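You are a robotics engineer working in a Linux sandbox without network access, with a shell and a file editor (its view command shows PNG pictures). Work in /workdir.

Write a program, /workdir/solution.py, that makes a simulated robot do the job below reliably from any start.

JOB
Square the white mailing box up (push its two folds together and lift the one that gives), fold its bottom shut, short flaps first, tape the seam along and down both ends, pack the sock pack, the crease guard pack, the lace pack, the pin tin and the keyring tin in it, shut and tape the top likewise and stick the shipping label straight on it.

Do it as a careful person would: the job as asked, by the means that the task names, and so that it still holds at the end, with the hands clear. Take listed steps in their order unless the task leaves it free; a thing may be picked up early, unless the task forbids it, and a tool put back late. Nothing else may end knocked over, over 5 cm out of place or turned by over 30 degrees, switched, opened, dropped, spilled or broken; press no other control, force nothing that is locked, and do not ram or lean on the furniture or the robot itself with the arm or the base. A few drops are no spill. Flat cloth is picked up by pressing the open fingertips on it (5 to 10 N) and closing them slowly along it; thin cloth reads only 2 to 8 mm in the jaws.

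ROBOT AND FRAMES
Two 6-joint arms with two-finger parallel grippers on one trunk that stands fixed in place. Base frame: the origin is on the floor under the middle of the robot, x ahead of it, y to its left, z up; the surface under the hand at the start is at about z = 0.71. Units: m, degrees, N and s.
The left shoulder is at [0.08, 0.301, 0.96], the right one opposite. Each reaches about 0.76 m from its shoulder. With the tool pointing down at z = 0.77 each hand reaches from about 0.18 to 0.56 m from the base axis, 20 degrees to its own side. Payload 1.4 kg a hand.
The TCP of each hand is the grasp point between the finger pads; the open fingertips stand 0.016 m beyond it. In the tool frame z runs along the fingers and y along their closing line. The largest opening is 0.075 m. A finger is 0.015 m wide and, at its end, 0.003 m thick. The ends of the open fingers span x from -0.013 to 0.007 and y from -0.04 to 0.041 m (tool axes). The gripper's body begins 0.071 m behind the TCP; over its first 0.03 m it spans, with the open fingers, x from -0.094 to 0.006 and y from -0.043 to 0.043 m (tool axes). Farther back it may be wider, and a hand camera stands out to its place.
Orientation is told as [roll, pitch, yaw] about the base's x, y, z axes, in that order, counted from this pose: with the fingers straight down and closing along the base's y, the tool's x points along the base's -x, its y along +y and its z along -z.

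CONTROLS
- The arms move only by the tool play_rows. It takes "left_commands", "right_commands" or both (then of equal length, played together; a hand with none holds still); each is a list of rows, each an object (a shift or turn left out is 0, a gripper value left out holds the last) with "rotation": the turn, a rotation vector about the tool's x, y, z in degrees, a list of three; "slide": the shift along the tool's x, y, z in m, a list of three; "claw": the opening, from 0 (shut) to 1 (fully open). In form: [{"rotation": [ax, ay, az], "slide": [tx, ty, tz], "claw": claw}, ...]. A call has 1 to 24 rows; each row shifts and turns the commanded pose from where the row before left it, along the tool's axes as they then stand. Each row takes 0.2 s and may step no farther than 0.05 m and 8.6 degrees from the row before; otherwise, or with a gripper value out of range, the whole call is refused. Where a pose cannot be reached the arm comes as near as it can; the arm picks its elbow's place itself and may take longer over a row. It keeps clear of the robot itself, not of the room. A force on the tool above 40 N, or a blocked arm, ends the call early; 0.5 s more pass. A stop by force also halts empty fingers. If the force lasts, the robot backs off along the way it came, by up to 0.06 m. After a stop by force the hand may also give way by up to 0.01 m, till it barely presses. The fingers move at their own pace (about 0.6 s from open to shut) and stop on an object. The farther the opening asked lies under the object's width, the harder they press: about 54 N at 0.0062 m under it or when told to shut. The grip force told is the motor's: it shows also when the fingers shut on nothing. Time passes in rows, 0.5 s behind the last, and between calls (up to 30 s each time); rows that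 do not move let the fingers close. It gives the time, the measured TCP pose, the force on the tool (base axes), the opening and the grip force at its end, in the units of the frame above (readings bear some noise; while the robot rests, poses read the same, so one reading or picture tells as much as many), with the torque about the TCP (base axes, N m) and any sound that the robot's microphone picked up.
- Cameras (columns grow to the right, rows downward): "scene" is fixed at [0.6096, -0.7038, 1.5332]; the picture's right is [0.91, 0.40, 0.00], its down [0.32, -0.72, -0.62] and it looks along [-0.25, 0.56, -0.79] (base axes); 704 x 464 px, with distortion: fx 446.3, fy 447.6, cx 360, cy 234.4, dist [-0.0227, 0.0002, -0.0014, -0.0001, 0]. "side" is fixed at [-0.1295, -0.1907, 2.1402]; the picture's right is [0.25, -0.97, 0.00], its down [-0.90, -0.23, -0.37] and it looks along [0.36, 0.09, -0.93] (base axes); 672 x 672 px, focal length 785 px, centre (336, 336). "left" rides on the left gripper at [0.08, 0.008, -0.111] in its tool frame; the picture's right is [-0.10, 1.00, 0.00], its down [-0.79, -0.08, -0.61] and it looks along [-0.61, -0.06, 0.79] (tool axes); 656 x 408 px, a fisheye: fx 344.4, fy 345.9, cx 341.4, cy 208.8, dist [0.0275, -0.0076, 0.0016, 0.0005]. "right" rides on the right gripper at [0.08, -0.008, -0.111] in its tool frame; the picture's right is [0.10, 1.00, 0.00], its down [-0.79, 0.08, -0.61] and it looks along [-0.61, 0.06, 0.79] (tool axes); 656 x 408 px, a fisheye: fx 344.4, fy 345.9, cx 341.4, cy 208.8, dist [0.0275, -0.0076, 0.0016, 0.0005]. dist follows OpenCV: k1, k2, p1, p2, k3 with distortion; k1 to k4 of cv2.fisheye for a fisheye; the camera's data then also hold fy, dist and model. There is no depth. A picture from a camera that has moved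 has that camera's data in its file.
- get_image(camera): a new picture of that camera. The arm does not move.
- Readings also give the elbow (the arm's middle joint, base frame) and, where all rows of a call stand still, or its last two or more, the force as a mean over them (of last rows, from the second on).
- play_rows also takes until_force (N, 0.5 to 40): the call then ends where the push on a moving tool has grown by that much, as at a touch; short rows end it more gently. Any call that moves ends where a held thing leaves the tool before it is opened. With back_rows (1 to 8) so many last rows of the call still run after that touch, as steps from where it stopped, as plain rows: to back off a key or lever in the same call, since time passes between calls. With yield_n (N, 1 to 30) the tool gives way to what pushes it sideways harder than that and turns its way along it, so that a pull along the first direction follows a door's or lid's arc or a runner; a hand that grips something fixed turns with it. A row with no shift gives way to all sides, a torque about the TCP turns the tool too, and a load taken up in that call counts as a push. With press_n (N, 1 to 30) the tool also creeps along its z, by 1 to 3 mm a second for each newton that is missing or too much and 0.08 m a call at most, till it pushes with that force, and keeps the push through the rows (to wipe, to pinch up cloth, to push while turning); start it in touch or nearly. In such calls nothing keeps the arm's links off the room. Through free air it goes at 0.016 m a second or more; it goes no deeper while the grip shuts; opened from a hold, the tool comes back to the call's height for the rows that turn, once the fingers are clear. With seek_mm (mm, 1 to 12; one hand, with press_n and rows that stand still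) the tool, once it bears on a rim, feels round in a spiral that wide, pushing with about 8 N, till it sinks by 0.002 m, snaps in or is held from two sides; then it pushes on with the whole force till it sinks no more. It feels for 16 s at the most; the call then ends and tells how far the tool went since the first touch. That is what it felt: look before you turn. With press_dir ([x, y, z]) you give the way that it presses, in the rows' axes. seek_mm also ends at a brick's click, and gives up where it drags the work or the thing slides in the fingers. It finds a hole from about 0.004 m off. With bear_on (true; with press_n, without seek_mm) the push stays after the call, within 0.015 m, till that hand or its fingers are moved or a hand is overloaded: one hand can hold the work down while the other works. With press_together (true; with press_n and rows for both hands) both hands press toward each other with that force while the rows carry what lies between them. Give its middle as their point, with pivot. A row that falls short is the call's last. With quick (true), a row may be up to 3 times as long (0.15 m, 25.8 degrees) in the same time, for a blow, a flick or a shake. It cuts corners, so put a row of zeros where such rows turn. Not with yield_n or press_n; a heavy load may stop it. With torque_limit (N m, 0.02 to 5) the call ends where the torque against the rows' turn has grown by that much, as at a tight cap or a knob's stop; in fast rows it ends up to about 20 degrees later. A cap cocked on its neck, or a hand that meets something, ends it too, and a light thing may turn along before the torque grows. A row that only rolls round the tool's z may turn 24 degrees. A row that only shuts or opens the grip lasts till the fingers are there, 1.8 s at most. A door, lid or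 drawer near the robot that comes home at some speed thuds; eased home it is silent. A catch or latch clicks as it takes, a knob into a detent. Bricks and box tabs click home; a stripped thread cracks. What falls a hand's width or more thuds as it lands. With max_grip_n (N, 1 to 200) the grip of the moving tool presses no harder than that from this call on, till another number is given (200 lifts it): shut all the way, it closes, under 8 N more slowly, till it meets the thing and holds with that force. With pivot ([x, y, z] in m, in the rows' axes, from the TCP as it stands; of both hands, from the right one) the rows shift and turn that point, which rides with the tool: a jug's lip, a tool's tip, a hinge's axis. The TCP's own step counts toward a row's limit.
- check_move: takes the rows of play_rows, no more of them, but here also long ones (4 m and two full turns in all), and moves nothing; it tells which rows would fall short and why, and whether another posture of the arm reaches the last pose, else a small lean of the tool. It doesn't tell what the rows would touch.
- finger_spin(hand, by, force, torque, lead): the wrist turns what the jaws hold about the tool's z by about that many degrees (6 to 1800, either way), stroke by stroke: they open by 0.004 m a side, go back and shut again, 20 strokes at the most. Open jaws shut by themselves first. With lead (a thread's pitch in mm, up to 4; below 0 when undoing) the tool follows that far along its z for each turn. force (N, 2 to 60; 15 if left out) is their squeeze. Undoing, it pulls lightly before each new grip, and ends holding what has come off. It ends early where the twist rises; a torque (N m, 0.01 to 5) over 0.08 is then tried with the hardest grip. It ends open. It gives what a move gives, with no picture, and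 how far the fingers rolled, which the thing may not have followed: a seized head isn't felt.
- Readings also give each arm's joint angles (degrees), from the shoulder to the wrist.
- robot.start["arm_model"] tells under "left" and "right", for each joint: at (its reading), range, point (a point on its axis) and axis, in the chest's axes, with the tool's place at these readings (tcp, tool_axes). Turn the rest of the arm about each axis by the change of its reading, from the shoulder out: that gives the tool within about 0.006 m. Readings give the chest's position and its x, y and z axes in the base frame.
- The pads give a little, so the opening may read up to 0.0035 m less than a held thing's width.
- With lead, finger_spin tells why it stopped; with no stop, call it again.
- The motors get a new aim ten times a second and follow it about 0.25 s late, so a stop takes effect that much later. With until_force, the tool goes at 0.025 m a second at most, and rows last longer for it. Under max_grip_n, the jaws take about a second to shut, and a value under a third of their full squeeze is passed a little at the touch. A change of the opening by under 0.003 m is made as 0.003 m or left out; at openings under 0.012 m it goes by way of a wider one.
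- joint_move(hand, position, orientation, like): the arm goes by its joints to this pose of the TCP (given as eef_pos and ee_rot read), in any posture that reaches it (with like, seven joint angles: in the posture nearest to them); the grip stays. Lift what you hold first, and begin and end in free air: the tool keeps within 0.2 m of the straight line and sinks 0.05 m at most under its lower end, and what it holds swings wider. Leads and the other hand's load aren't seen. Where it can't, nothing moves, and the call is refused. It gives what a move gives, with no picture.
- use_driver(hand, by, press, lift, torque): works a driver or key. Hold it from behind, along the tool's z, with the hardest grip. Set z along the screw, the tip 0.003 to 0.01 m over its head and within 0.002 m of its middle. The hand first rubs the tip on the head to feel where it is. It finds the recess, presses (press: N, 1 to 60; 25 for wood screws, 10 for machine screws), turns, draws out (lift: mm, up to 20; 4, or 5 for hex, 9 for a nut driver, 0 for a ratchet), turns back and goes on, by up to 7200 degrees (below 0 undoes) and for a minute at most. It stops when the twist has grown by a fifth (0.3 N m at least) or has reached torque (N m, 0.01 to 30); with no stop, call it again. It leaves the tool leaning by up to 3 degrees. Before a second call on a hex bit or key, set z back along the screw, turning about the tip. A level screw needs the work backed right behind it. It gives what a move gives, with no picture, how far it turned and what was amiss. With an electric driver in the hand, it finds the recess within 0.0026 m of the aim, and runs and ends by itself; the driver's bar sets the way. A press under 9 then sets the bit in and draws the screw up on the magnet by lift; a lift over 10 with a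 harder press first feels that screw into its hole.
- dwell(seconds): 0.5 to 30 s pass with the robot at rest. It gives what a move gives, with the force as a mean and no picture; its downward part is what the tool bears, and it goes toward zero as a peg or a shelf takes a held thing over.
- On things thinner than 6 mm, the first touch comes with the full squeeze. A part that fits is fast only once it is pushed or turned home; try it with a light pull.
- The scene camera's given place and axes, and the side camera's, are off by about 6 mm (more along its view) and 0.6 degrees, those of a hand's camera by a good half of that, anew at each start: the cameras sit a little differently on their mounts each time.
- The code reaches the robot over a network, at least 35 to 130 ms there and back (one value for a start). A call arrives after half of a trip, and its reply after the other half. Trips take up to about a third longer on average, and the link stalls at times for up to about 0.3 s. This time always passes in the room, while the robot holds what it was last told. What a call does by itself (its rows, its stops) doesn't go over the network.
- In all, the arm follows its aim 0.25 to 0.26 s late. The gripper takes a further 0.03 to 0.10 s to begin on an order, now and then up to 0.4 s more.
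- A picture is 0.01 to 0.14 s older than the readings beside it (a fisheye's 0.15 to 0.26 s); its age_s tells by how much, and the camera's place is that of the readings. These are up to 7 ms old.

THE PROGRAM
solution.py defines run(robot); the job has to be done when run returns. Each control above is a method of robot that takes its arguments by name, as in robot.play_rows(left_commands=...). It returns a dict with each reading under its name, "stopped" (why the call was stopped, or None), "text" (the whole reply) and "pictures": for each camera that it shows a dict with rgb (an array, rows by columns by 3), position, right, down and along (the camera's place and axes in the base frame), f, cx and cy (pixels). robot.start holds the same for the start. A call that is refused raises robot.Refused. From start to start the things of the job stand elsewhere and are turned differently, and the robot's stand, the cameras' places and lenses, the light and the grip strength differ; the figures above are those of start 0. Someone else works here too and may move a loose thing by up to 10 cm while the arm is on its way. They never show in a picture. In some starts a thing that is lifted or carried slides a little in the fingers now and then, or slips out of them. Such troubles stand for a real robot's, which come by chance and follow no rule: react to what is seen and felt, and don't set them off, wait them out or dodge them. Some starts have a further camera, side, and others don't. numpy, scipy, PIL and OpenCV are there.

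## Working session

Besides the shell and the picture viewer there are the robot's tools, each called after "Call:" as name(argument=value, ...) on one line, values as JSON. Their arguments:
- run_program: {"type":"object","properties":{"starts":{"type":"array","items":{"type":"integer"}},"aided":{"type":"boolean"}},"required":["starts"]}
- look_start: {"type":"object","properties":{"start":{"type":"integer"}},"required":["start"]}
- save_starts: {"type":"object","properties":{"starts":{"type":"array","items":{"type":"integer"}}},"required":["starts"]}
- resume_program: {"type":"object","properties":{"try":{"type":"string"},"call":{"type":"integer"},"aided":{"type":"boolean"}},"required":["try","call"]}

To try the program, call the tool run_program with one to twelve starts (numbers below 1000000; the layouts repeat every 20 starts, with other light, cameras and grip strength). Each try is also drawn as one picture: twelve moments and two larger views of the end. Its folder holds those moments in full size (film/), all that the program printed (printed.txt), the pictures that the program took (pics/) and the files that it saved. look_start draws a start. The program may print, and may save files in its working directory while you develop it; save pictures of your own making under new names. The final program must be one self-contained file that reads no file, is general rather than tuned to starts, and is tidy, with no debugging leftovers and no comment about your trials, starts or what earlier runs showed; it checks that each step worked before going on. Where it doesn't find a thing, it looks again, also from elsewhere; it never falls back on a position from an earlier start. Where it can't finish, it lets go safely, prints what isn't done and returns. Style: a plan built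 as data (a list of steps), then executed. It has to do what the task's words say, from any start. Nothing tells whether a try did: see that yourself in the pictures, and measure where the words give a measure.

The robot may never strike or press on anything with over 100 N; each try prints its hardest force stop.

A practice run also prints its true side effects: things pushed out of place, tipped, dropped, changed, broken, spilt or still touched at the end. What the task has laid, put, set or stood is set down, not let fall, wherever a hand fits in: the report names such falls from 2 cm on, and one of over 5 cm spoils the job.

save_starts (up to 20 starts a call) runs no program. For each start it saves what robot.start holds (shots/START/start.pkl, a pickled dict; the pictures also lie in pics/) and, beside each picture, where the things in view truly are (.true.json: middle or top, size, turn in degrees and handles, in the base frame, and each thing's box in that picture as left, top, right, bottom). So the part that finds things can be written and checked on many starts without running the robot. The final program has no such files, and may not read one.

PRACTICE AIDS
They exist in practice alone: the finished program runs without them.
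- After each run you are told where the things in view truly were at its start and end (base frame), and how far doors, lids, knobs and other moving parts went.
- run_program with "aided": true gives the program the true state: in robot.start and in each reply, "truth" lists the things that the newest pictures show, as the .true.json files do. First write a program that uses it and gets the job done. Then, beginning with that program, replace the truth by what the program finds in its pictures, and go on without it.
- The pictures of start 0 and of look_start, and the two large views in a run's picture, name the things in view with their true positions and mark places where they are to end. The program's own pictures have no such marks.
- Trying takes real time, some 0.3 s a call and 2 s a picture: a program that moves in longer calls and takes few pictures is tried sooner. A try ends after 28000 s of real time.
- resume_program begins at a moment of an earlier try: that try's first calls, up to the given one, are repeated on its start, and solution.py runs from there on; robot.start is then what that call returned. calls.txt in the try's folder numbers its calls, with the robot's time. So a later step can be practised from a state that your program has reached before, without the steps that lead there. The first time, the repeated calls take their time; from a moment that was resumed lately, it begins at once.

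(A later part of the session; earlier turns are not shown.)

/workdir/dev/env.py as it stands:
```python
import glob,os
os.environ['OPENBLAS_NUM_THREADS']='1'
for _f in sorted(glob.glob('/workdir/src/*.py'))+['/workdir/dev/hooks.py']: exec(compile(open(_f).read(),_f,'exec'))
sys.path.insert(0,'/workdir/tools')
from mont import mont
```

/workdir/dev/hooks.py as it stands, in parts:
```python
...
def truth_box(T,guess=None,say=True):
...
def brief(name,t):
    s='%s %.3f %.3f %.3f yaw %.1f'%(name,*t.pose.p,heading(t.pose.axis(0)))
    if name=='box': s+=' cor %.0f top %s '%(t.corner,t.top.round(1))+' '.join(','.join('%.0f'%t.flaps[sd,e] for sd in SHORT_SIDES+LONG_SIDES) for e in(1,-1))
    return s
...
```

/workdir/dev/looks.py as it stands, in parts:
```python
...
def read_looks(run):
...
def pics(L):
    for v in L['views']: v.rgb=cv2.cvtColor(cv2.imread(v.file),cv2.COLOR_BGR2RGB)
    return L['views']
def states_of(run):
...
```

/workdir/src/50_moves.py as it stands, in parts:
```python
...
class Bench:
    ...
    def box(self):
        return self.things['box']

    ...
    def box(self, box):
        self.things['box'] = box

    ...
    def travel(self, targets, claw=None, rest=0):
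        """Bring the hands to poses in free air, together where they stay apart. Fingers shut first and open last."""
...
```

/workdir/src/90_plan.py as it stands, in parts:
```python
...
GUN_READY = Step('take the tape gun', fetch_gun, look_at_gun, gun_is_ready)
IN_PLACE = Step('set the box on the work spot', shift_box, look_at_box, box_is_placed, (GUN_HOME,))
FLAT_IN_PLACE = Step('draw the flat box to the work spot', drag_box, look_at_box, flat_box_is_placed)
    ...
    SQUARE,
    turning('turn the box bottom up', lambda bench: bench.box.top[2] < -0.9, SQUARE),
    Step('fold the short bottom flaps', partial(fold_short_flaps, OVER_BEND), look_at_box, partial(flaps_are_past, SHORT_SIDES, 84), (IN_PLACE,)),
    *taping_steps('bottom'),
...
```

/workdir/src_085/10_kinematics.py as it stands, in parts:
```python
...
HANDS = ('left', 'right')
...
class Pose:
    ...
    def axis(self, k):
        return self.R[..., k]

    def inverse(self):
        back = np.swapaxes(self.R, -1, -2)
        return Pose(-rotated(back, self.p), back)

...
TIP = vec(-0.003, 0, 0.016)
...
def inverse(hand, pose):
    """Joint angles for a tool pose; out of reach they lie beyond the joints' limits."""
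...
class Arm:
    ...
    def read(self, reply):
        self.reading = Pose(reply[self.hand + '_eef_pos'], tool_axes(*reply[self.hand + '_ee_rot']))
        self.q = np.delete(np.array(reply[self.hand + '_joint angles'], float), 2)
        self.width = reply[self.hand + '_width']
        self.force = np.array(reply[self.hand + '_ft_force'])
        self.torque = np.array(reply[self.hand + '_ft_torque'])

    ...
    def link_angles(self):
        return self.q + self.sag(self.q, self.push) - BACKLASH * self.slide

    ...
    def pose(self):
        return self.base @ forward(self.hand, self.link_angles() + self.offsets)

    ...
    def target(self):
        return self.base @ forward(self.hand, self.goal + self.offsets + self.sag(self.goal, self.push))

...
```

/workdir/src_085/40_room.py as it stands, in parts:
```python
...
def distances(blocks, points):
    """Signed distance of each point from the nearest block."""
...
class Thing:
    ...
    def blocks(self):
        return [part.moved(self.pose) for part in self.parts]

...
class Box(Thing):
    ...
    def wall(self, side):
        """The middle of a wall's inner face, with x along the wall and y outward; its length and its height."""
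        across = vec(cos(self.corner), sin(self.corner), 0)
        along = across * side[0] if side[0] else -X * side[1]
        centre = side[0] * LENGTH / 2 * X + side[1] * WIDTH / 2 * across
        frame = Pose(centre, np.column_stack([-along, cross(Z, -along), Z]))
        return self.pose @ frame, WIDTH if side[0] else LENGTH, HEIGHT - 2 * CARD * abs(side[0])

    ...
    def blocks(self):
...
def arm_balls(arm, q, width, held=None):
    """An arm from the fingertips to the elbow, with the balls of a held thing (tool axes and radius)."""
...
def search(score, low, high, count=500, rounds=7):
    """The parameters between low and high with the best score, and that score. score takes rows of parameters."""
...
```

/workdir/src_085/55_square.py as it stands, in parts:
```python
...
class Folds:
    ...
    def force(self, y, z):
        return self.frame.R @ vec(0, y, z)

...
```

View /workdir/view/a.png

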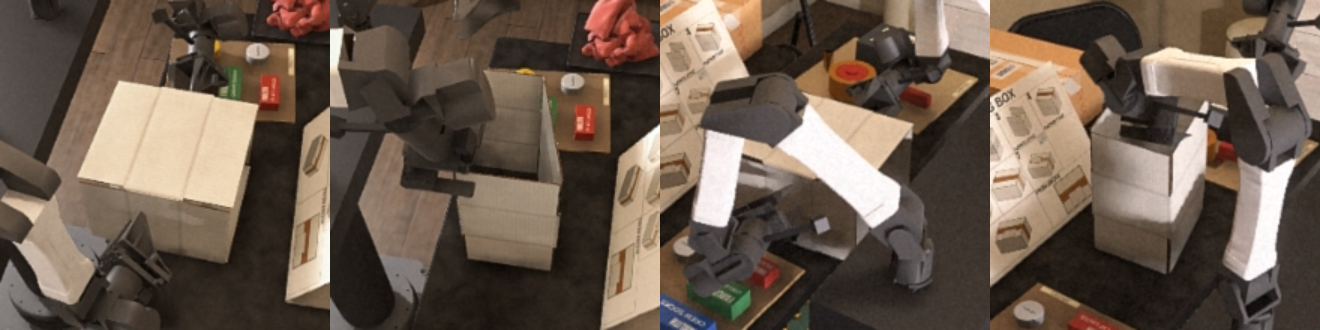

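```bash
cd /workdir && cat > /tmp/b6.py <<'E'
exec(open('/workdir/dev/looks.py').read())
for run in '085_start103','085_start107','085_start109':
    print(run)
    for L in read_looks(run):
        if L['name']=='box' and ('bottom up' in L['aim'] or 'set the box' in L['aim'] or 'short bottom' in L['aim']) and L['time']<420 and L['true']: print(' ',L['kind'],L['aim'][:12],L['time'],brief('box',L['true'])[:48],[ (k[4:9],L['T'][k].get('now')) for k in L['T'] if 'wall' in k])
S=states_of('085_start109')
for n in list(range(148,160)):
    if n in S:
        b=S[n][1](); o=''
        for h in HANDS:
            a=b.body.arms[h]; f=lambda p:(p*1000).round().astype(int); o+='%s aim %s at %s push %s F %s | '%(h[0],f(a.target(TIP)),f(a.pose(TIP)),a.push.round(),a.force.round())
        print(n,o.replace('  ',' ').replace('. ',' '))
E
python3 /tmp/b6.py
```

```text
085_start103
  confirm turn the box 293.4 box 0.410 -0.038 0.798 yaw 86.4 cor 86 top [ 1.  [('left ', 93.8), ('right', 93.8), ('back ', 86.2)]
  find turn the box 328.5 box 0.434 -0.000 0.846 yaw 105.3 cor 75 top [-0. [('right', 75.0), ('left ', 75.0), ('back ', 105.0)]
  confirm set the box  339.4 box 0.434 -0.000 0.846 yaw 105.3 cor 75 top [-0. [('right', 75.0), ('left ', 75.0), ('back ', 105.0)]
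  find set the box  364.4 box 0.414 -0.006 0.846 yaw 96.3 cor 86 top [ 0.  [('right', 86.0), ('left ', 86.0), ('back ', 94.0)]
  confirm fold the sho 371.1 box 0.414 -0.006 0.846 yaw 96.3 cor 86 top [ 0.  [('left ', 86.0), ('right', 86.0), ('back ', 94.0)]
  find fold the sho 412.8 box 0.414 -0.006 0.846 yaw 95.9 cor 88 top [-0.  [('left ', 87.8), ('right', 87.8), ('back ', 92.2)]
085_start107
  confirm turn the box 266.7 box 0.374 -0.070 0.798 yaw 96.6 cor 86 top [ 1.  [('left ', 93.9), ('right', 93.9), ('back ', 86.1)]
  find turn the box 299.0 box 0.433 0.001 0.849 yaw 103.2 cor 77 top [ 0.  [('right', 76.9), ('left ', 76.9), ('back ', 103.1)]
  confirm set the box  312.1 box 0.433 0.001 0.849 yaw 103.2 cor 77 top [ 0.  [('left ', 76.9), ('right', 76.9), ('back ', 103.1)]
  find set the box  339.7 box 0.412 -0.004 0.849 yaw 95.4 cor 86 top [ 0.  [('left ', 86.2), ('right', 86.2), ('back ', 93.8)]
  confirm fold the sho 347.4 box 0.412 -0.004 0.849 yaw 95.3 cor 86 top [ 0.  [('left ', 86.2), ('right', 86.2)]
  find fold the sho 389.0 box 0.413 -0.005 0.849 yaw 94.6 cor 88 top [ 0.  [('right', 87.7), ('left ', 87.7), ('back ', 92.3)]
085_start109
  confirm turn the box 167.6 box 0.354 0.079 0.798 yaw 93.5 cor 86 top [ 1.   [('right', 94.0), ('left ', 94.0), ('back ', 86.0)]
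  find turn the box 199.6 box 0.451 -0.041 0.846 yaw 103.0 cor 78 top [-0. [('left ', 78.3), ('right', 78.3)]
  confirm set the box  212.0 box 0.451 -0.041 0.846 yaw 103.0 cor 78 top [-0. [('right', 78.3), ('left ', 78.3), ('back ', 101.7)]
  find set the box  239.0 box 0.366 -0.043 0.846 yaw 97.8 cor 79 top [-0.  [('right', 78.9), ('left ', 78.9), ('back ', 101.1)]
  confirm set the box  252.2 box 0.366 -0.043 0.846 yaw 97.8 cor 79 top [-0.  [('left ', 78.9), ('right', 78.9), ('back ', 101.1)]
  find set the box  278.3 box 0.398 -0.045 0.846 yaw 115.2 cor 66 top [-0. [('left ', 66.0), ('right', 66.0), ('back ', 114.0)]
  confirm set the box  290.1 box 0.398 -0.045 0.846 yaw 115.1 cor 66 top [ 0. [('right', 66.0), ('left ', 66.0), ('back ', 114.0)]
  find set the box  318.8 box 0.440 -0.035 0.846 yaw 135.7 cor 70 top [-0. [('left ', 69.6), ('right', 69.6), ('back ', 110.4)]
  confirm set the box  331.3 box 0.440 -0.035 0.846 yaw 135.7 cor 70 top [-0. [('right', 69.6), ('left ', 69.6), ('back ', 110.4)]
  find set the box  364.2 box 0.344 -0.042 0.846 yaw 117.9 cor 64 top [-0. [('right', 64.3), ('left ', 64.3), ('back ', 115.7)]
149 l aim [346 99 853] at [345 99 850] push [0 0 0.] F [1 1 3.] | r aim [ 386 -187 864] at [ 378 -183 864] push [0 0 0.] F [-1 1 2.] | 
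150 l aim [346 99 853] at [344 98 849] push [0 0 0.] F [0 0 3.] | r aim [ 386 -187 864] at [ 377 -181 864] push [0 0 0.] F [-1 0 1.] | 
151 l aim [346 99 853] at [351 98 859] push [0 0 0.] F [-0 -1 -1.] | r aim [ 386 -187 864] at [ 389 -187 866] push [0 0 0.] F [-3 2 1.] | 
152 l aim [346 99 853] at [340 100 848] push [0 0 0.] F [-0 0 3.] | r aim [ 386 -187 864] at [ 384 -186 864] push [0 0 0.] F [-0 1 0.] | 
153 l aim [346 99 853] at [353 99 859] push [0 0 0.] F [-1 -2 -4.] | r aim [ 386 -187 864] at [ 385 -188 864] push [0 0 0.] F [1 0 1.] | 
154 l aim [349 81 853] at [342 102 849] push [0 0 0.] F [-1 -1 1.] | r aim [ 383 -169 864] at [ 389 -188 866] push [0 0 0.] F [-4 1 1.] | 
155 l aim [349 81 853] at [351 84 850] push [ 1 -8 1.] F [-1 2 4.] | r aim [ 383 -169 864] at [ 383 -172 862] push [-1 8 1.] F [ 2 -4 -2.] | 
156 l aim [365 82 853] at [347 78 851] push [-0 -8 1.] F [-4 6 2.] | r aim [ 365 -170 864] at [ 380 -165 863] push [0 8 1.] F [ 2 -5 -1.] | 
157 l aim [365 82 853] at [349 68 860] push [-0 -4 -1.] F [-2 1 3.] | r aim [ 365 -170 864] at [ 363 -161 871] push [ 0 4 -1.] F [-0 0 1.] | 
158 l aim [365 82 853] at [354 74 856] push [0 0 0.] F [-1 -0 2.] | r aim [ 365 -170 864] at [ 363 -165 866] push [0 0 0.] F [-0 1 1.] | 
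159 l aim [365 100 853] at [363 80 852] push [0 0 0.] F [-2 -0 1.] | r aim [ 365 -188 864] at [ 365 -169 866] push [0 0 0.] F [-2 3 1.] | 
```

```bash
cd /workdir && cat > /tmp/b7.py <<'E'
exec(open('/workdir/dev/looks.py').read())
import re
for r in 101,103,105,106,107,109,110,115,117:
    run='085_start%d'%r; txt=open('runs/%s/printed.txt'%run).read(); S=states_of(run)
    for m in re.finditer(r'MARK (turn_the_box\w+|tip_the\w+)#\d call (\d+)',txt):
        n0=int(m[2]); B={n:S[n][1]() for n in range(n0,n0+24) if n in S}; ks=sorted(B)
        k=[n for n in ks if abs(np.linalg.norm(B[n].body.arms['left'].push)-4.12)<.1]
        if not k: continue
        p=ks[ks.index(k[0])-1]; o=''
        for h in HANDS:
            a,c=B[p].body.arms[h],B[k[0]].body.arms[h]; o+=' %s miss %s Fz %.0f Fy %.0f'%(h[0],((c.pose(TIP)-a.target(TIP))*1000).round().astype(int),c.force[2],c.force[1])
        cl=[re.search(r'\[(.*)\]',l)[1].replace('.','').split() for l in open('runs/%s/notes.txt'%run) if l.startswith('%d clamp'%n0)]
        f=re.search(r'found box.*cor (\d+).*off (.*)',txt[m.end():])
        print(r,m[1][:14],o,*[','.join(c) for c in cl[:2]],'cor',f[1],f[2])
E
python3 /tmp/b7.py | sed 's/  */ /g'
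```

```text
101 turn_the_box_b l miss [ 3 -4 6] Fz 1 Fy 7 r miss [ 5 -1 10] Fz 1 Fy -4 61,15,5,15 38,-14,-1,-15 cor 88 3 mm 0.9 deg
101 tip_the_box_on l miss [-1 -1 -1] Fz -0 Fy 6 r miss [1 0 3] Fz 2 Fy -7 161,6,3,10 132,-15,7,-15 cor 89 32 mm 3.8 deg
101 turn_the_box_t l miss [8 0 9] Fz 2 Fy 6 r miss [-1 1 -5] Fz 4 Fy -6 -156,-15,-4,-15 35,-15,-5,-15 cor 91 12 mm 2.0 deg
103 turn_the_box_b l miss [-2 -4 9] Fz 2 Fy 4 r miss [7 1 1] Fz 2 Fy -5 -124,-15,-6,-15 33,-15,6,-15 cor 75 20 mm 11.6 deg
105 turn_the_box_b l miss [-5 -3 -2] Fz 1 Fy 7 r miss [ 4 -1 -1] Fz 2 Fy -8 -153,-15,-7,-15 42,-15,3,-15 cor 89 11 mm 2.6 deg
105 tip_the_box_on l miss [-5 0 -2] Fz 0 Fy 7 r miss [0 0 0] Fz 2 Fy -8 159,15,0,15 140,-15,4,-15 cor 89 34 mm 2.1 deg
105 turn_the_box_t l miss [ 9 -6 5] Fz 2 Fy 3 r miss [ 4 -2 4] Fz 2 Fy -4 67,10,3,15 -113,15,8,15 cor 91 11 mm 2.0 deg
106 turn_the_box_b l miss [ 2 -1 5] Fz 2 Fy 5 r miss [-1 3 8] Fz 2 Fy -5 -149,-15,-8,-15 36,-15,-1,-15 cor 87 12 mm 0.6 deg
106 tip_the_box_on l miss [ 3 -2 -1] Fz 0 Fy 4 r miss [ 1 -1 2] Fz 1 Fy -5 -53,-15,-1,-12 143,-15,-7,-15 cor 88 6 mm 3.7 deg
106 turn_the_box_t l miss [8 0 6] Fz 1 Fy 6 r miss [-4 4 5] Fz 2 Fy -6 52,15,-2,15 -146,15,4,12 cor 92 8 mm 4.1 deg
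107 turn_the_box_b l miss [-6 -8 -1] Fz 1 Fy 6 r miss [ 3 -1 6] Fz 2 Fy -6 135,7,3,-10 35,-15,4,-15 cor 77 19 mm 9.7 deg
109 turn_the_box_b l miss [ 1 -3 19] Fz 4 Fy 2 r miss [4 3 9] Fz 4 Fy -2 -147,-15,-4,-15 38,-15,1,-15 cor 78 86 mm 13.1 deg
110 turn_the_box_b l miss [-4 -6 2] Fz 1 Fy 4 r miss [8 0 3] Fz 2 Fy -5 44,11,-2,15 41,-15,-3,-15 cor 88 1 mm 0.7 deg
115 turn_the_box_b l miss [ 1 -3 4] Fz 2 Fy 4 r miss [1 4 3] Fz 2 Fy -4 -150,-14,1,-15 39,-15,-5,-15 cor 88 1 mm 1.2 deg
115 tip_the_box_on l miss [-2 -4 1] Fz 3 Fy 4 r miss [1 0 2] Fz 1 Fy -3 -134,10,-0,-12 126,-15,-4,-15 cor 88 12 mm 3.3 deg
115 turn_the_box_t l miss [ 4 -4 8] Fz 0 Fy 3 r miss [3 4 7] Fz 2 Fy -5 66,14,2,15 -127,15,8,15 cor 92 10 mm 0.3 deg
117 turn_the_box_b l miss [ 4 -1 7] Fz 1 Fy 6 r miss [-1 4 2] Fz 3 Fy -5 -123,-15,-2,-14 29,-15,-3,-14 cor 87 2 mm 0.3 deg
```

```bash
cd /workdir
for r in 101 115 105 106; do echo "=== $r"; grep -v "^$" runs/085_start$r/printed.txt | sed -e 's/== MARK //; s/ time.*//' | awk '/turn_the_box_top/{b=1} /fold_the_short_top/{exit} b{print}' | cut -c1-150 | head -16; grep packing runs/085_start$r/notes.txt | head -5; done
```

```text
=== 101
turn_the_box_top_up#0 call 578
    found box 0.353 -0.020 0.762 yaw 86.3 cor 91 top [0. 0. 1.] 1,0,1,1 90,90,90,90 off 12 mm 2.0 deg
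pack_the_sock_pack#0 call 600
    laid 0.0512 [13.055  4.84  40.712]
    found sock pack 0.342 0.000 0.736 yaw 86.0 off 13 mm 1.4 deg
pack_the_crease_guard_pack#0 call 639
    packing crease guard pack [172.8   7.8   0.3  -0.   -0.1  -1.   -6.4  -0.4   0.   10.2] -2.18
pack the crease guard pack: no way to take the crease guard pack and lay it in the box
    found crease guard pack 0.336 0.339 0.733 yaw -93.0 off 0 mm 0.0 deg
pack_the_crease_guard_pack#1 call 645
    packing crease guard pack [172.8   7.8   0.3  -0.   -0.1  -1.   -6.4  -0.4   0.   10.2] -2.18
pack the crease guard pack: no way to take the crease guard pack and lay it in the box
    found crease guard pack 0.336 0.339 0.733 yaw -93.0 off 0 mm 0.0 deg
pack_the_crease_guard_pack#2 call 651
    packing crease guard pack [172.8   7.8   0.3  -0.   -0.1  -1.   -6.4  -0.4   0.   10.2] -2.18
pack the crease guard pack: no way to take the crease guard pack and lay it in the box
600 packing sock pack [-169.8  -18.9   -0.    -0.3    0.8   -1.7   -6.    -1.3   -3.7   16.6] 0.1072
639 packing crease guard pack [172.8   7.8   0.3  -0.   -0.1  -1.   -6.4  -0.4   0.   10.2] -2.18
645 packing crease guard pack [172.8   7.8   0.3  -0.   -0.1  -1.   -6.4  -0.4   0.   10.2] -2.18
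651 packing crease guard pack [172.8   7.8   0.3  -0.   -0.1  -1.   -6.4  -0.4   0.   10.2] -2.18
657 packing crease guard pack [172.8   7.8   0.3  -0.   -0.1  -1.   -6.4  -0.4   0.   10.2] -2.18
=== 115
turn_the_box_top_up#0 call 490
    found box 0.356 -0.021 0.762 yaw 87.8 cor 92 top [-0.  0.  1.] 1,-0,0,1 90,91,90,90 off 10 mm 0.3 deg
pack_the_sock_pack#0 call 513
  !! 538 907.2 play_rows {'stopped in row 8 (left hand)': 'the arm was blocked (hand on something outside); the commanded pose is now the measured one
    laid 0.051 [-0.384  2.162 -0.084]
    found sock pack 0.345 0.009 0.736 yaw 86.0 off 19 mm 0.3 deg
pack_the_crease_guard_pack#0 call 548
    packing crease guard pack [-73.1   2.    0.7  -0.   -0.1   0.1  -7.1   0.1  -0.3  26.3] -2.36
pack the crease guard pack: no way to take the crease guard pack and lay it in the box
    found crease guard pack 0.423 0.218 0.733 yaw 91.0 off 17 mm 4.0 deg
pack_the_crease_guard_pack#1 call 554
    packing crease guard pack [-73.1   2.    0.7  -0.   -0.1   0.1  -7.1   0.1  -0.3  26.3] -2.36
pack the crease guard pack: no way to take the crease guard pack and lay it in the box
    found crease guard pack 0.423 0.218 0.733 yaw 91.0 off 0 mm 0.0 deg
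pack_the_crease_guard_pack#2 call 559
    packing crease guard pack [-73.1   2.    0.7  -0.   -0.1   0.1  -7.1   0.1  -0.3  26.3] -2.36
513 packing sock pack [126.8 -17.5  -0.   -0.3   1.   -1.6  -6.9  -0.3  -2.9   7.7] 0.2999
548 packing crease guard pack [-73.1   2.    0.7  -0.   -0.1   0.1  -7.1   0.1  -0.3  26.3] -2.36
554 packing crease guard pack [-73.1   2.    0.7  -0.   -0.1   0.1  -7.1   0.1  -0.3  26.3] -2.36
559 packing crease guard pack [-73.1   2.    0.7  -0.   -0.1   0.1  -7.1   0.1  -0.3  26.3] -2.36
564 packing crease guard pack [-73.1   2.    0.7  -0.   -0.1   0.1  -7.1   0.1  -0.3  26.3] -2.36
=== 105
turn_the_box_top_up#0 call 423
    found box 0.355 -0.018 0.764 yaw 85.1 cor 91 top [ 0. -0.  1.] 0,0,1,0 90,90,90,90 off 11 mm 2.0 deg
pack_the_sock_pack#0 call 447
  !! 464 773.9 play_rows {'stopped in row 9 (left hand)': 'the held thing left the tool; the commanded pose is now the measured one'} stopped in row 9
pack the sock pack: a move was cut short (stopped in row 9 (left hand): the held thing left the tool; the commanded pose is now the measured one)
    found sock pack 0.413 0.231 0.742 yaw -112.0 off 51 mm 22.0 deg
pack_the_sock_pack#1 call 472
    packing sock pack [-106.6   -3.1   -0.1    0.3    0.6    2.6   -6.8   -0.    -0.    20.1] -0.08131
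    moved sock pack 0.443 0.225 0.742 yaw -111.0
pack the sock pack: the sock pack has been moved
    found sock pack 0.443 0.225 0.742 yaw -111.0 off 0 mm 0.0 deg
pack_the_sock_pack#2 call 487
pack the sock pack: the sock pack is not in the left hand
    found sock pack 0.435 0.227 0.742 yaw -110.0 off 8 mm 1.0 deg
pack_the_sock_pack#3 call 510
pack the sock pack: the sock pack is not in the left hand
447 packing sock pack [155.4  -2.   -0.2   0.2   0.6   2.4  -5.7   3.1  -3.8  28.6] 0.1101
472 packing sock pack [-106.6   -3.1   -0.1    0.3    0.6    2.6   -6.8   -0.    -0.    20.1] -0.08131
487 packing sock pack [155.4  -2.   -0.2   0.2   0.6   2.4  -5.7   3.1  -3.8  28.6] 0.1101
510 packing sock pack [155.4  -2.   -0.2   0.2   0.6   2.4  -5.7   3.1  -3.8  28.6] 0.1101
534 packing sock pack [155.4  -2.   -0.2   0.2   0.6   2.4  -5.7   3.1  -3.8  28.6] 0.1101
=== 106
turn_the_box_top_up#0 call 422
    found box 0.357 0.020 0.762 yaw 87.8 cor 92 top [ 0. -0.  1.] 0,-0,1,0 90,91,90,90 off 8 mm 4.1 deg
pack_the_sock_pack#0 call 445
    laid 0.0512 [ 0.735 -1.72   3.206]
    found sock pack 0.325 0.039 0.736 yaw 91.0 off 6 mm 2.0 deg
pack_the_crease_guard_pack#0 call 481
    packing crease guard pack [-20.   -0.1   0.    0.1   0.5  -4.3  11.8  -0.2   0.8  20.1] -0.2897
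    laid 0.049 [ 0.672 -0.741  3.044]
    found crease guard pack 0.392 0.040 0.733 yaw -93.0 off 5 mm 3.4 deg
pack_the_lace_pack#0 call 515
    laid 0.041 [ 4.434 -2.953  3.829]
    found lace pack 0.317 0.037 0.768 yaw 89.0 off 4 mm 0.9 deg
pack_the_pin_tin#0 call 550
    laid 0.0488 [ 1.849 -2.274  1.971]
    found pin tin 0.390 0.009 0.762 yaw 98.0 off 3 mm 7.0 deg
pack_the_keyring_tin#0 call 587
445 packing sock pack [177.7  -2.4   0.    0.3   0.9   1.2  -6.7   3.1  -2.1  17.3] 0.1252
481 packing crease guard pack [-20.   -0.1   0.    0.1   0.5  -4.3  11.8  -0.2   0.8  20.1] -0.2897
515 packing lace pack [-110.9    0.9    0.4    0.2    0.7    0.2  -14.1   -0.2   -0.4   16.8] 0.314
550 packing pin tin [176.7  -3.6  -0.1  -0.1   0.8  -0.   12.9  -2.6  -0.    1.7] 0.4551
587 packing keyring tin [105.9  -8.9  -0.1   0.    0.9  -0.   13.5   0.2   0.1  16.9] 0.3511
```

```bash
cd /workdir && cat > /tmp/b8.py <<'E'
exec(open('/workdir/dev/looks.py').read())
for run,a,z in ('085_start101',622,632),('085_start115',535,543),('085_start106',466,474):
    S=states_of(run); Ls=read_looks(run); print(run)
    for L in Ls:
        if 'sock' in L['aim'] and L['kind']=='confirm' and L['name']=='box': box=L['true']; print(brief('box',box))
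        if 'sock' in L['aim'] and L['kind']=='find': print(' after',brief('box',truth_box(L['T'],say=False)))
    ins=box.pose.inverse()
    for n in range(a,z):
        if n in S:
            b=S[n][1](); arm=b.body.arms['left']; B=arm_balls(arm,arm.link_angles(),arm.width); d=distances(box.blocks(),B.centres)-B.radii; i=np.argsort(d)[:3]; f=lambda p:(ins(p)*1000).round().astype(int)
            print(n,'aim',f(arm.target(TIP)),'at',f(arm.pose(TIP)),'F',(ins.R@arm.force).round(),'T',(ins.R@arm.torque).round(1),'x',(ins.R@arm.pose.axis(0)).round(1),[(int(k),int(d[k]*1000),f(B.centres[k]).tolist()) for k in i[:2]])
E
python3 /tmp/b8.py | sed 's/  */ /g'
```

```text
085_start101
box 0.353 -0.020 0.762 yaw 86.3 cor 91 top [ 0. -0. 1.] 1,0,1,1 90,90,90,90
 after box 0.353 -0.020 0.762 yaw 86.3 cor 91 top [ 0. -0. 1.] 1,0,1,1 0,0,90,0
624 aim [31 25 90] at [ 30 22 185] F [ 2. 3. -2.] T [ 0. -0. 0.] x [ 0.9 -0.1 -0.5] [(2, 53, [38, 49, 183]), (0, 57, [28, 50, 189])]
625 aim [32 25 19] at [33 24 90] F [ 2. 3. -1.] T [ 0. 0. -0.] x [ 0.9 -0. -0.4] [(10, 16, [53, 57, 133]), (8, 16, [30, 57, 143])]
626 aim [32 25 19] at [33 21 22] F [3. 2. 2.] T [ 0. -0.1 -0. ] x [ 0.9 -0. -0.3] [(27, 5, [101, 9, 131]), (28, 8, [153, 9, 114])]
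627 aim [32 25 19] at [33 21 22] F [2. 2. 1.] T [-0.1 -0. 0. ] x [ 0.9 -0. -0.3] [(27, 4, [101, 9, 131]), (28, 8, [153, 9, 114])]
628 aim [32 25 19] at [33 21 22] F [3. 4. 1.] T [-0.1 -0.2 -0.1] x [ 0.9 0. -0.3] [(27, 5, [100, 9, 131]), (28, 7, [153, 9, 114])]
629 aim [32 25 19] at [33 21 21] F [-0. -2. 3.] T [ 0. -0.3 -0.1] x [ 0.9 0. -0.3] [(27, 5, [100, 9, 131]), (28, 8, [153, 9, 113])]
630 aim [32 25 19] at [33 21 21] F [ 0. -3. 3.] T [ 0. -0.3 -0.1] x [ 0.9 0. -0.3] [(27, 5, [100, 9, 131]), (28, 8, [153, 9, 113])]
631 aim [ 32 25 -31] at [33 21 21] F [-0. -2. 5.] T [-0. -0.3 -0.1] x [ 0.9 0. -0.3] [(27, 5, [101, 9, 130]), (28, 8, [153, 10, 113])]
085_start115
box 0.355 -0.021 0.762 yaw 87.8 cor 92 top [ 0. -0. 1.] 1,-0,0,1 90,91,90,90
 after box 0.355 -0.021 0.762 yaw 87.8 cor 92 top [ 0. -0. 1.] 2,-0,0,1 90,0,0,90
535 aim [35 26 20] at [38 24 22] F [ 0. -1. 0.] T [ 0.1 -0. -0.1] x [ 1. 0. -0.3] [(27, 3, [102, 10, 133]), (28, 10, [155, 11, 117])]
536 aim [35 26 20] at [38 24 21] F [ 1. -0. 1.] T [ 0. -0.1 -0. ] x [ 1. 0. -0.3] [(27, 3, [102, 10, 132]), (28, 10, [155, 11, 117])]
537 aim [35 26 20] at [37 24 21] F [ 1. -0. 2.] T [-0. -0.1 0. ] x [ 1. 0. -0.3] [(27, 4, [101, 10, 131]), (28, 9, [154, 11, 116])]
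538 aim [ 35 26 -30] at [37 24 21] F [1. 1. 1.] T [-0.1 -0.1 0.1] x [ 1. 0. -0.3] [(27, 4, [101, 10, 131]), (28, 9, [154, 10, 116])]
539 aim [ 35 26 -30] at [45 14 11] F [-0. 0. 7.] T [-0.2 -0.6 0. ] x [ 1. 0. -0.2] [(27, 4, [102, 8, 127]), (28, 10, [155, 9, 116])]
540 aim [45 14 12] at [45 14 12] F [0. 0. 5.] T [-0.1 -0.5 0. ] x [ 1. 0. -0.2] [(27, 4, [101, 9, 128]), (28, 10, [155, 9, 116])]
541 aim [45 14 12] at [47 15 12] F [-1. 0. 2.] T [-0.1 -0.3 0. ] x [ 1. 0. -0.2] [(27, 4, [102, 9, 128]), (28, 10, [156, 10, 118])]
542 aim [35 26 20] at [47 16 11] F [1. 2. 2.] T [-0. -0.1 0. ] x [ 1. 0. -0.2] [(27, 4, [101, 10, 128]), (16, 10, [60, 60, 88])]
085_start106
box 0.357 0.020 0.762 yaw 87.8 cor 92 top [ 0. -0. 1.] 0,-0,1,0 90,91,90,90
 after box 0.357 0.020 0.762 yaw 87.9 cor 92 top [ 0. -0. 1.] 0,-0,1,0 90,0,90,0
466 aim [ 0 24 186] at [ 2 24 184] F [ 0. 0. -4.] T [ 0. 0.1 -0. ] x [ 1. -0. -0.2] [(2, 52, [8, 51, 184]), (0, 54, [-4, 51, 186])]
470 aim [ 2 26 90] at [ 2 24 184] F [-1. 0. -3.] T [-0. 0. -0.] x [ 1. -0. -0.2] [(2, 53, [9, 51, 184]), (0, 55, [-3, 51, 187])]
471 aim [ 3 27 20] at [ 2 27 91] F [ 3. 5. -1.] T [ 0. -0. -0.] x [ 1. 0. -0.1] [(10, 12, [7, 61, 138]), (8, 13, [-18, 60, 141])]
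472 aim [ 3 27 20] at [ 3 28 21] F [ 3. 4. -1.] T [-0. -0.1 0. ] x [ 1. 0. -0.] [(28, 7, [91, 16, 144]), (16, 7, [2, 62, 101])]
473 aim [ 3 27 -30] at [ 3 28 21] F [3. 3. 0.] T [-0. -0. 0.] x [ 1. 0. -0.] [(28, 7, [91, 16, 144]), (16, 8, [2, 61, 101])]
```

```bash
cd /workdir && cat > /tmp/b9.py <<'E'
exec(open('/workdir/dev/looks.py').read())
Ls=[L for L in read_looks('085_start105') if 'sock' in L['aim']]
for L in Ls: print(L['kind'],L['name'],L['time'],{k:v for k,v in L['T'].get('sock pack',{}).items() if k in('centre','yaw','tilt','size')}, L['T'].get('pin tin',{}).get('centre'))
ims=[cv2.resize(pics(L)[0].rgb,(492,306)) for L in (Ls[0],Ls[1],Ls[4])]
cv2.imwrite('/workdir/view/a.png',np.hstack(ims)[...,::-1])
S=states_of('085_start105')
for n in list(range(458,466))+list(range(497,504)):
    if n in S: a=S[n][1]().body.arms['left']; print(n,a.target(TIP),a.pose(TIP),a.width,a.force)
E
python3 /tmp/b9.py
```

```text
confirm sock pack 756.0 {'centre': [0.445, 0.272, 0.735], 'size': [0.115, 0.052, 0.038], 'yaw': -91.0, 'tilt': 0} [0.403, 0.152, 0.729]
find sock pack 782.2 {'centre': [0.413, 0.231, 0.742], 'size': [0.115, 0.052, 0.038], 'yaw': -112.0, 'tilt': 90} [0.406, 0.143, 0.729]
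confirm sock pack 788.6 {'centre': [0.443, 0.225, 0.742], 'size': [0.115, 0.052, 0.038], 'yaw': -111.0, 'tilt': 90} [0.406, 0.143, 0.729]
find sock pack 797.0 {'centre': [0.443, 0.225, 0.742], 'size': [0.115, 0.052, 0.038], 'yaw': -111.0, 'tilt': 90} [0.406, 0.143, 0.729]
confirm sock pack 803.0 {'centre': [0.443, 0.225, 0.742], 'size': [0.115, 0.052, 0.038], 'yaw': -111.0, 'tilt': 90} [0.406, 0.143, 0.729]
find sock pack 823.2 {'centre': [0.435, 0.227, 0.742], 'size': [0.115, 0.052, 0.038], 'yaw': -110.0, 'tilt': 90} [0.406, 0.143, 0.729]
confirm sock pack 827.6 {'centre': [0.435, 0.227, 0.742], 'size': [0.115, 0.052, 0.038], 'yaw': -110.0, 'tilt': 90} [0.406, 0.143, 0.729]
find sock pack 850.8 {'centre': [0.427, 0.229, 0.742], 'size': [0.115, 0.052, 0.038], 'yaw': -108.0, 'tilt': 90} [0.406, 0.143, 0.729]
confirm sock pack 855.7 {'centre': [0.427, 0.229, 0.742], 'size': [0.115, 0.052, 0.038], 'yaw': -108.0, 'tilt': 90} [0.406, 0.143, 0.729]
find sock pack 878.9 {'centre': [0.419, 0.23, 0.742], 'size': [0.115, 0.052, 0.038], 'yaw': -106.0, 'tilt': 90} [0.406, 0.143, 0.729]
458 [0.445 0.286 0.76 ] [0.449 0.282 0.763] 0.0747 [-4.2 -0.6  0.8]
459 [0.445 0.286 0.76 ] [0.441 0.285 0.759] 0.0747 [ 0.4 -0.5  1.6]
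460 [0.445 0.286 0.76 ] [0.45  0.283 0.762] 0.0747 [-3.5 -1.6  1.3]
461 [0.445 0.286 0.73 ] [0.442 0.287 0.761] 0.0747 [-1.2  0.3  1.9]
462 [0.445 0.286 0.73 ] [0.446 0.287 0.73 ] 0.0747 [1.  0.  1.7]
463 [0.445 0.286 0.8  ] [0.446 0.287 0.728] 0.0513 [-0.1 -0.8  4.2]
464 [ 0.34  -0.018  0.952] [0.443 0.292 0.795] 0 [ 0.  -0.4 -2.8]
465 [ 0.34  -0.018  0.952] [0.382 0.231 0.849] 0.0369 [ 0.1  0.6 -2.4]
497 [0.449 0.24  0.767] [0.449 0.242 0.766] 0.0747 [0.6 0.2 0.7]
498 [0.449 0.24  0.767] [0.448 0.238 0.769] 0.0747 [-5.  -0.2  0.5]
499 [0.449 0.24  0.737] [0.45  0.241 0.767] 0.0747 [ 0.3 -0.6  1.4]
500 [0.449 0.24  0.737] [0.45  0.241 0.738] 0.0747 [-0.4  0.6  0.8]
501 [0.449 0.24  0.737] [0.45  0.24  0.735] 0.0375 [-0.7  0.9  2.7]
502 [0.449 0.24  0.737] [0.449 0.241 0.735] 0.0495 [ 0.1 -0.6  2.2]
503 [0.448 0.24  0.737] [0.449 0.241 0.735] 0.0495 [-0.1  0.   1.4]
```

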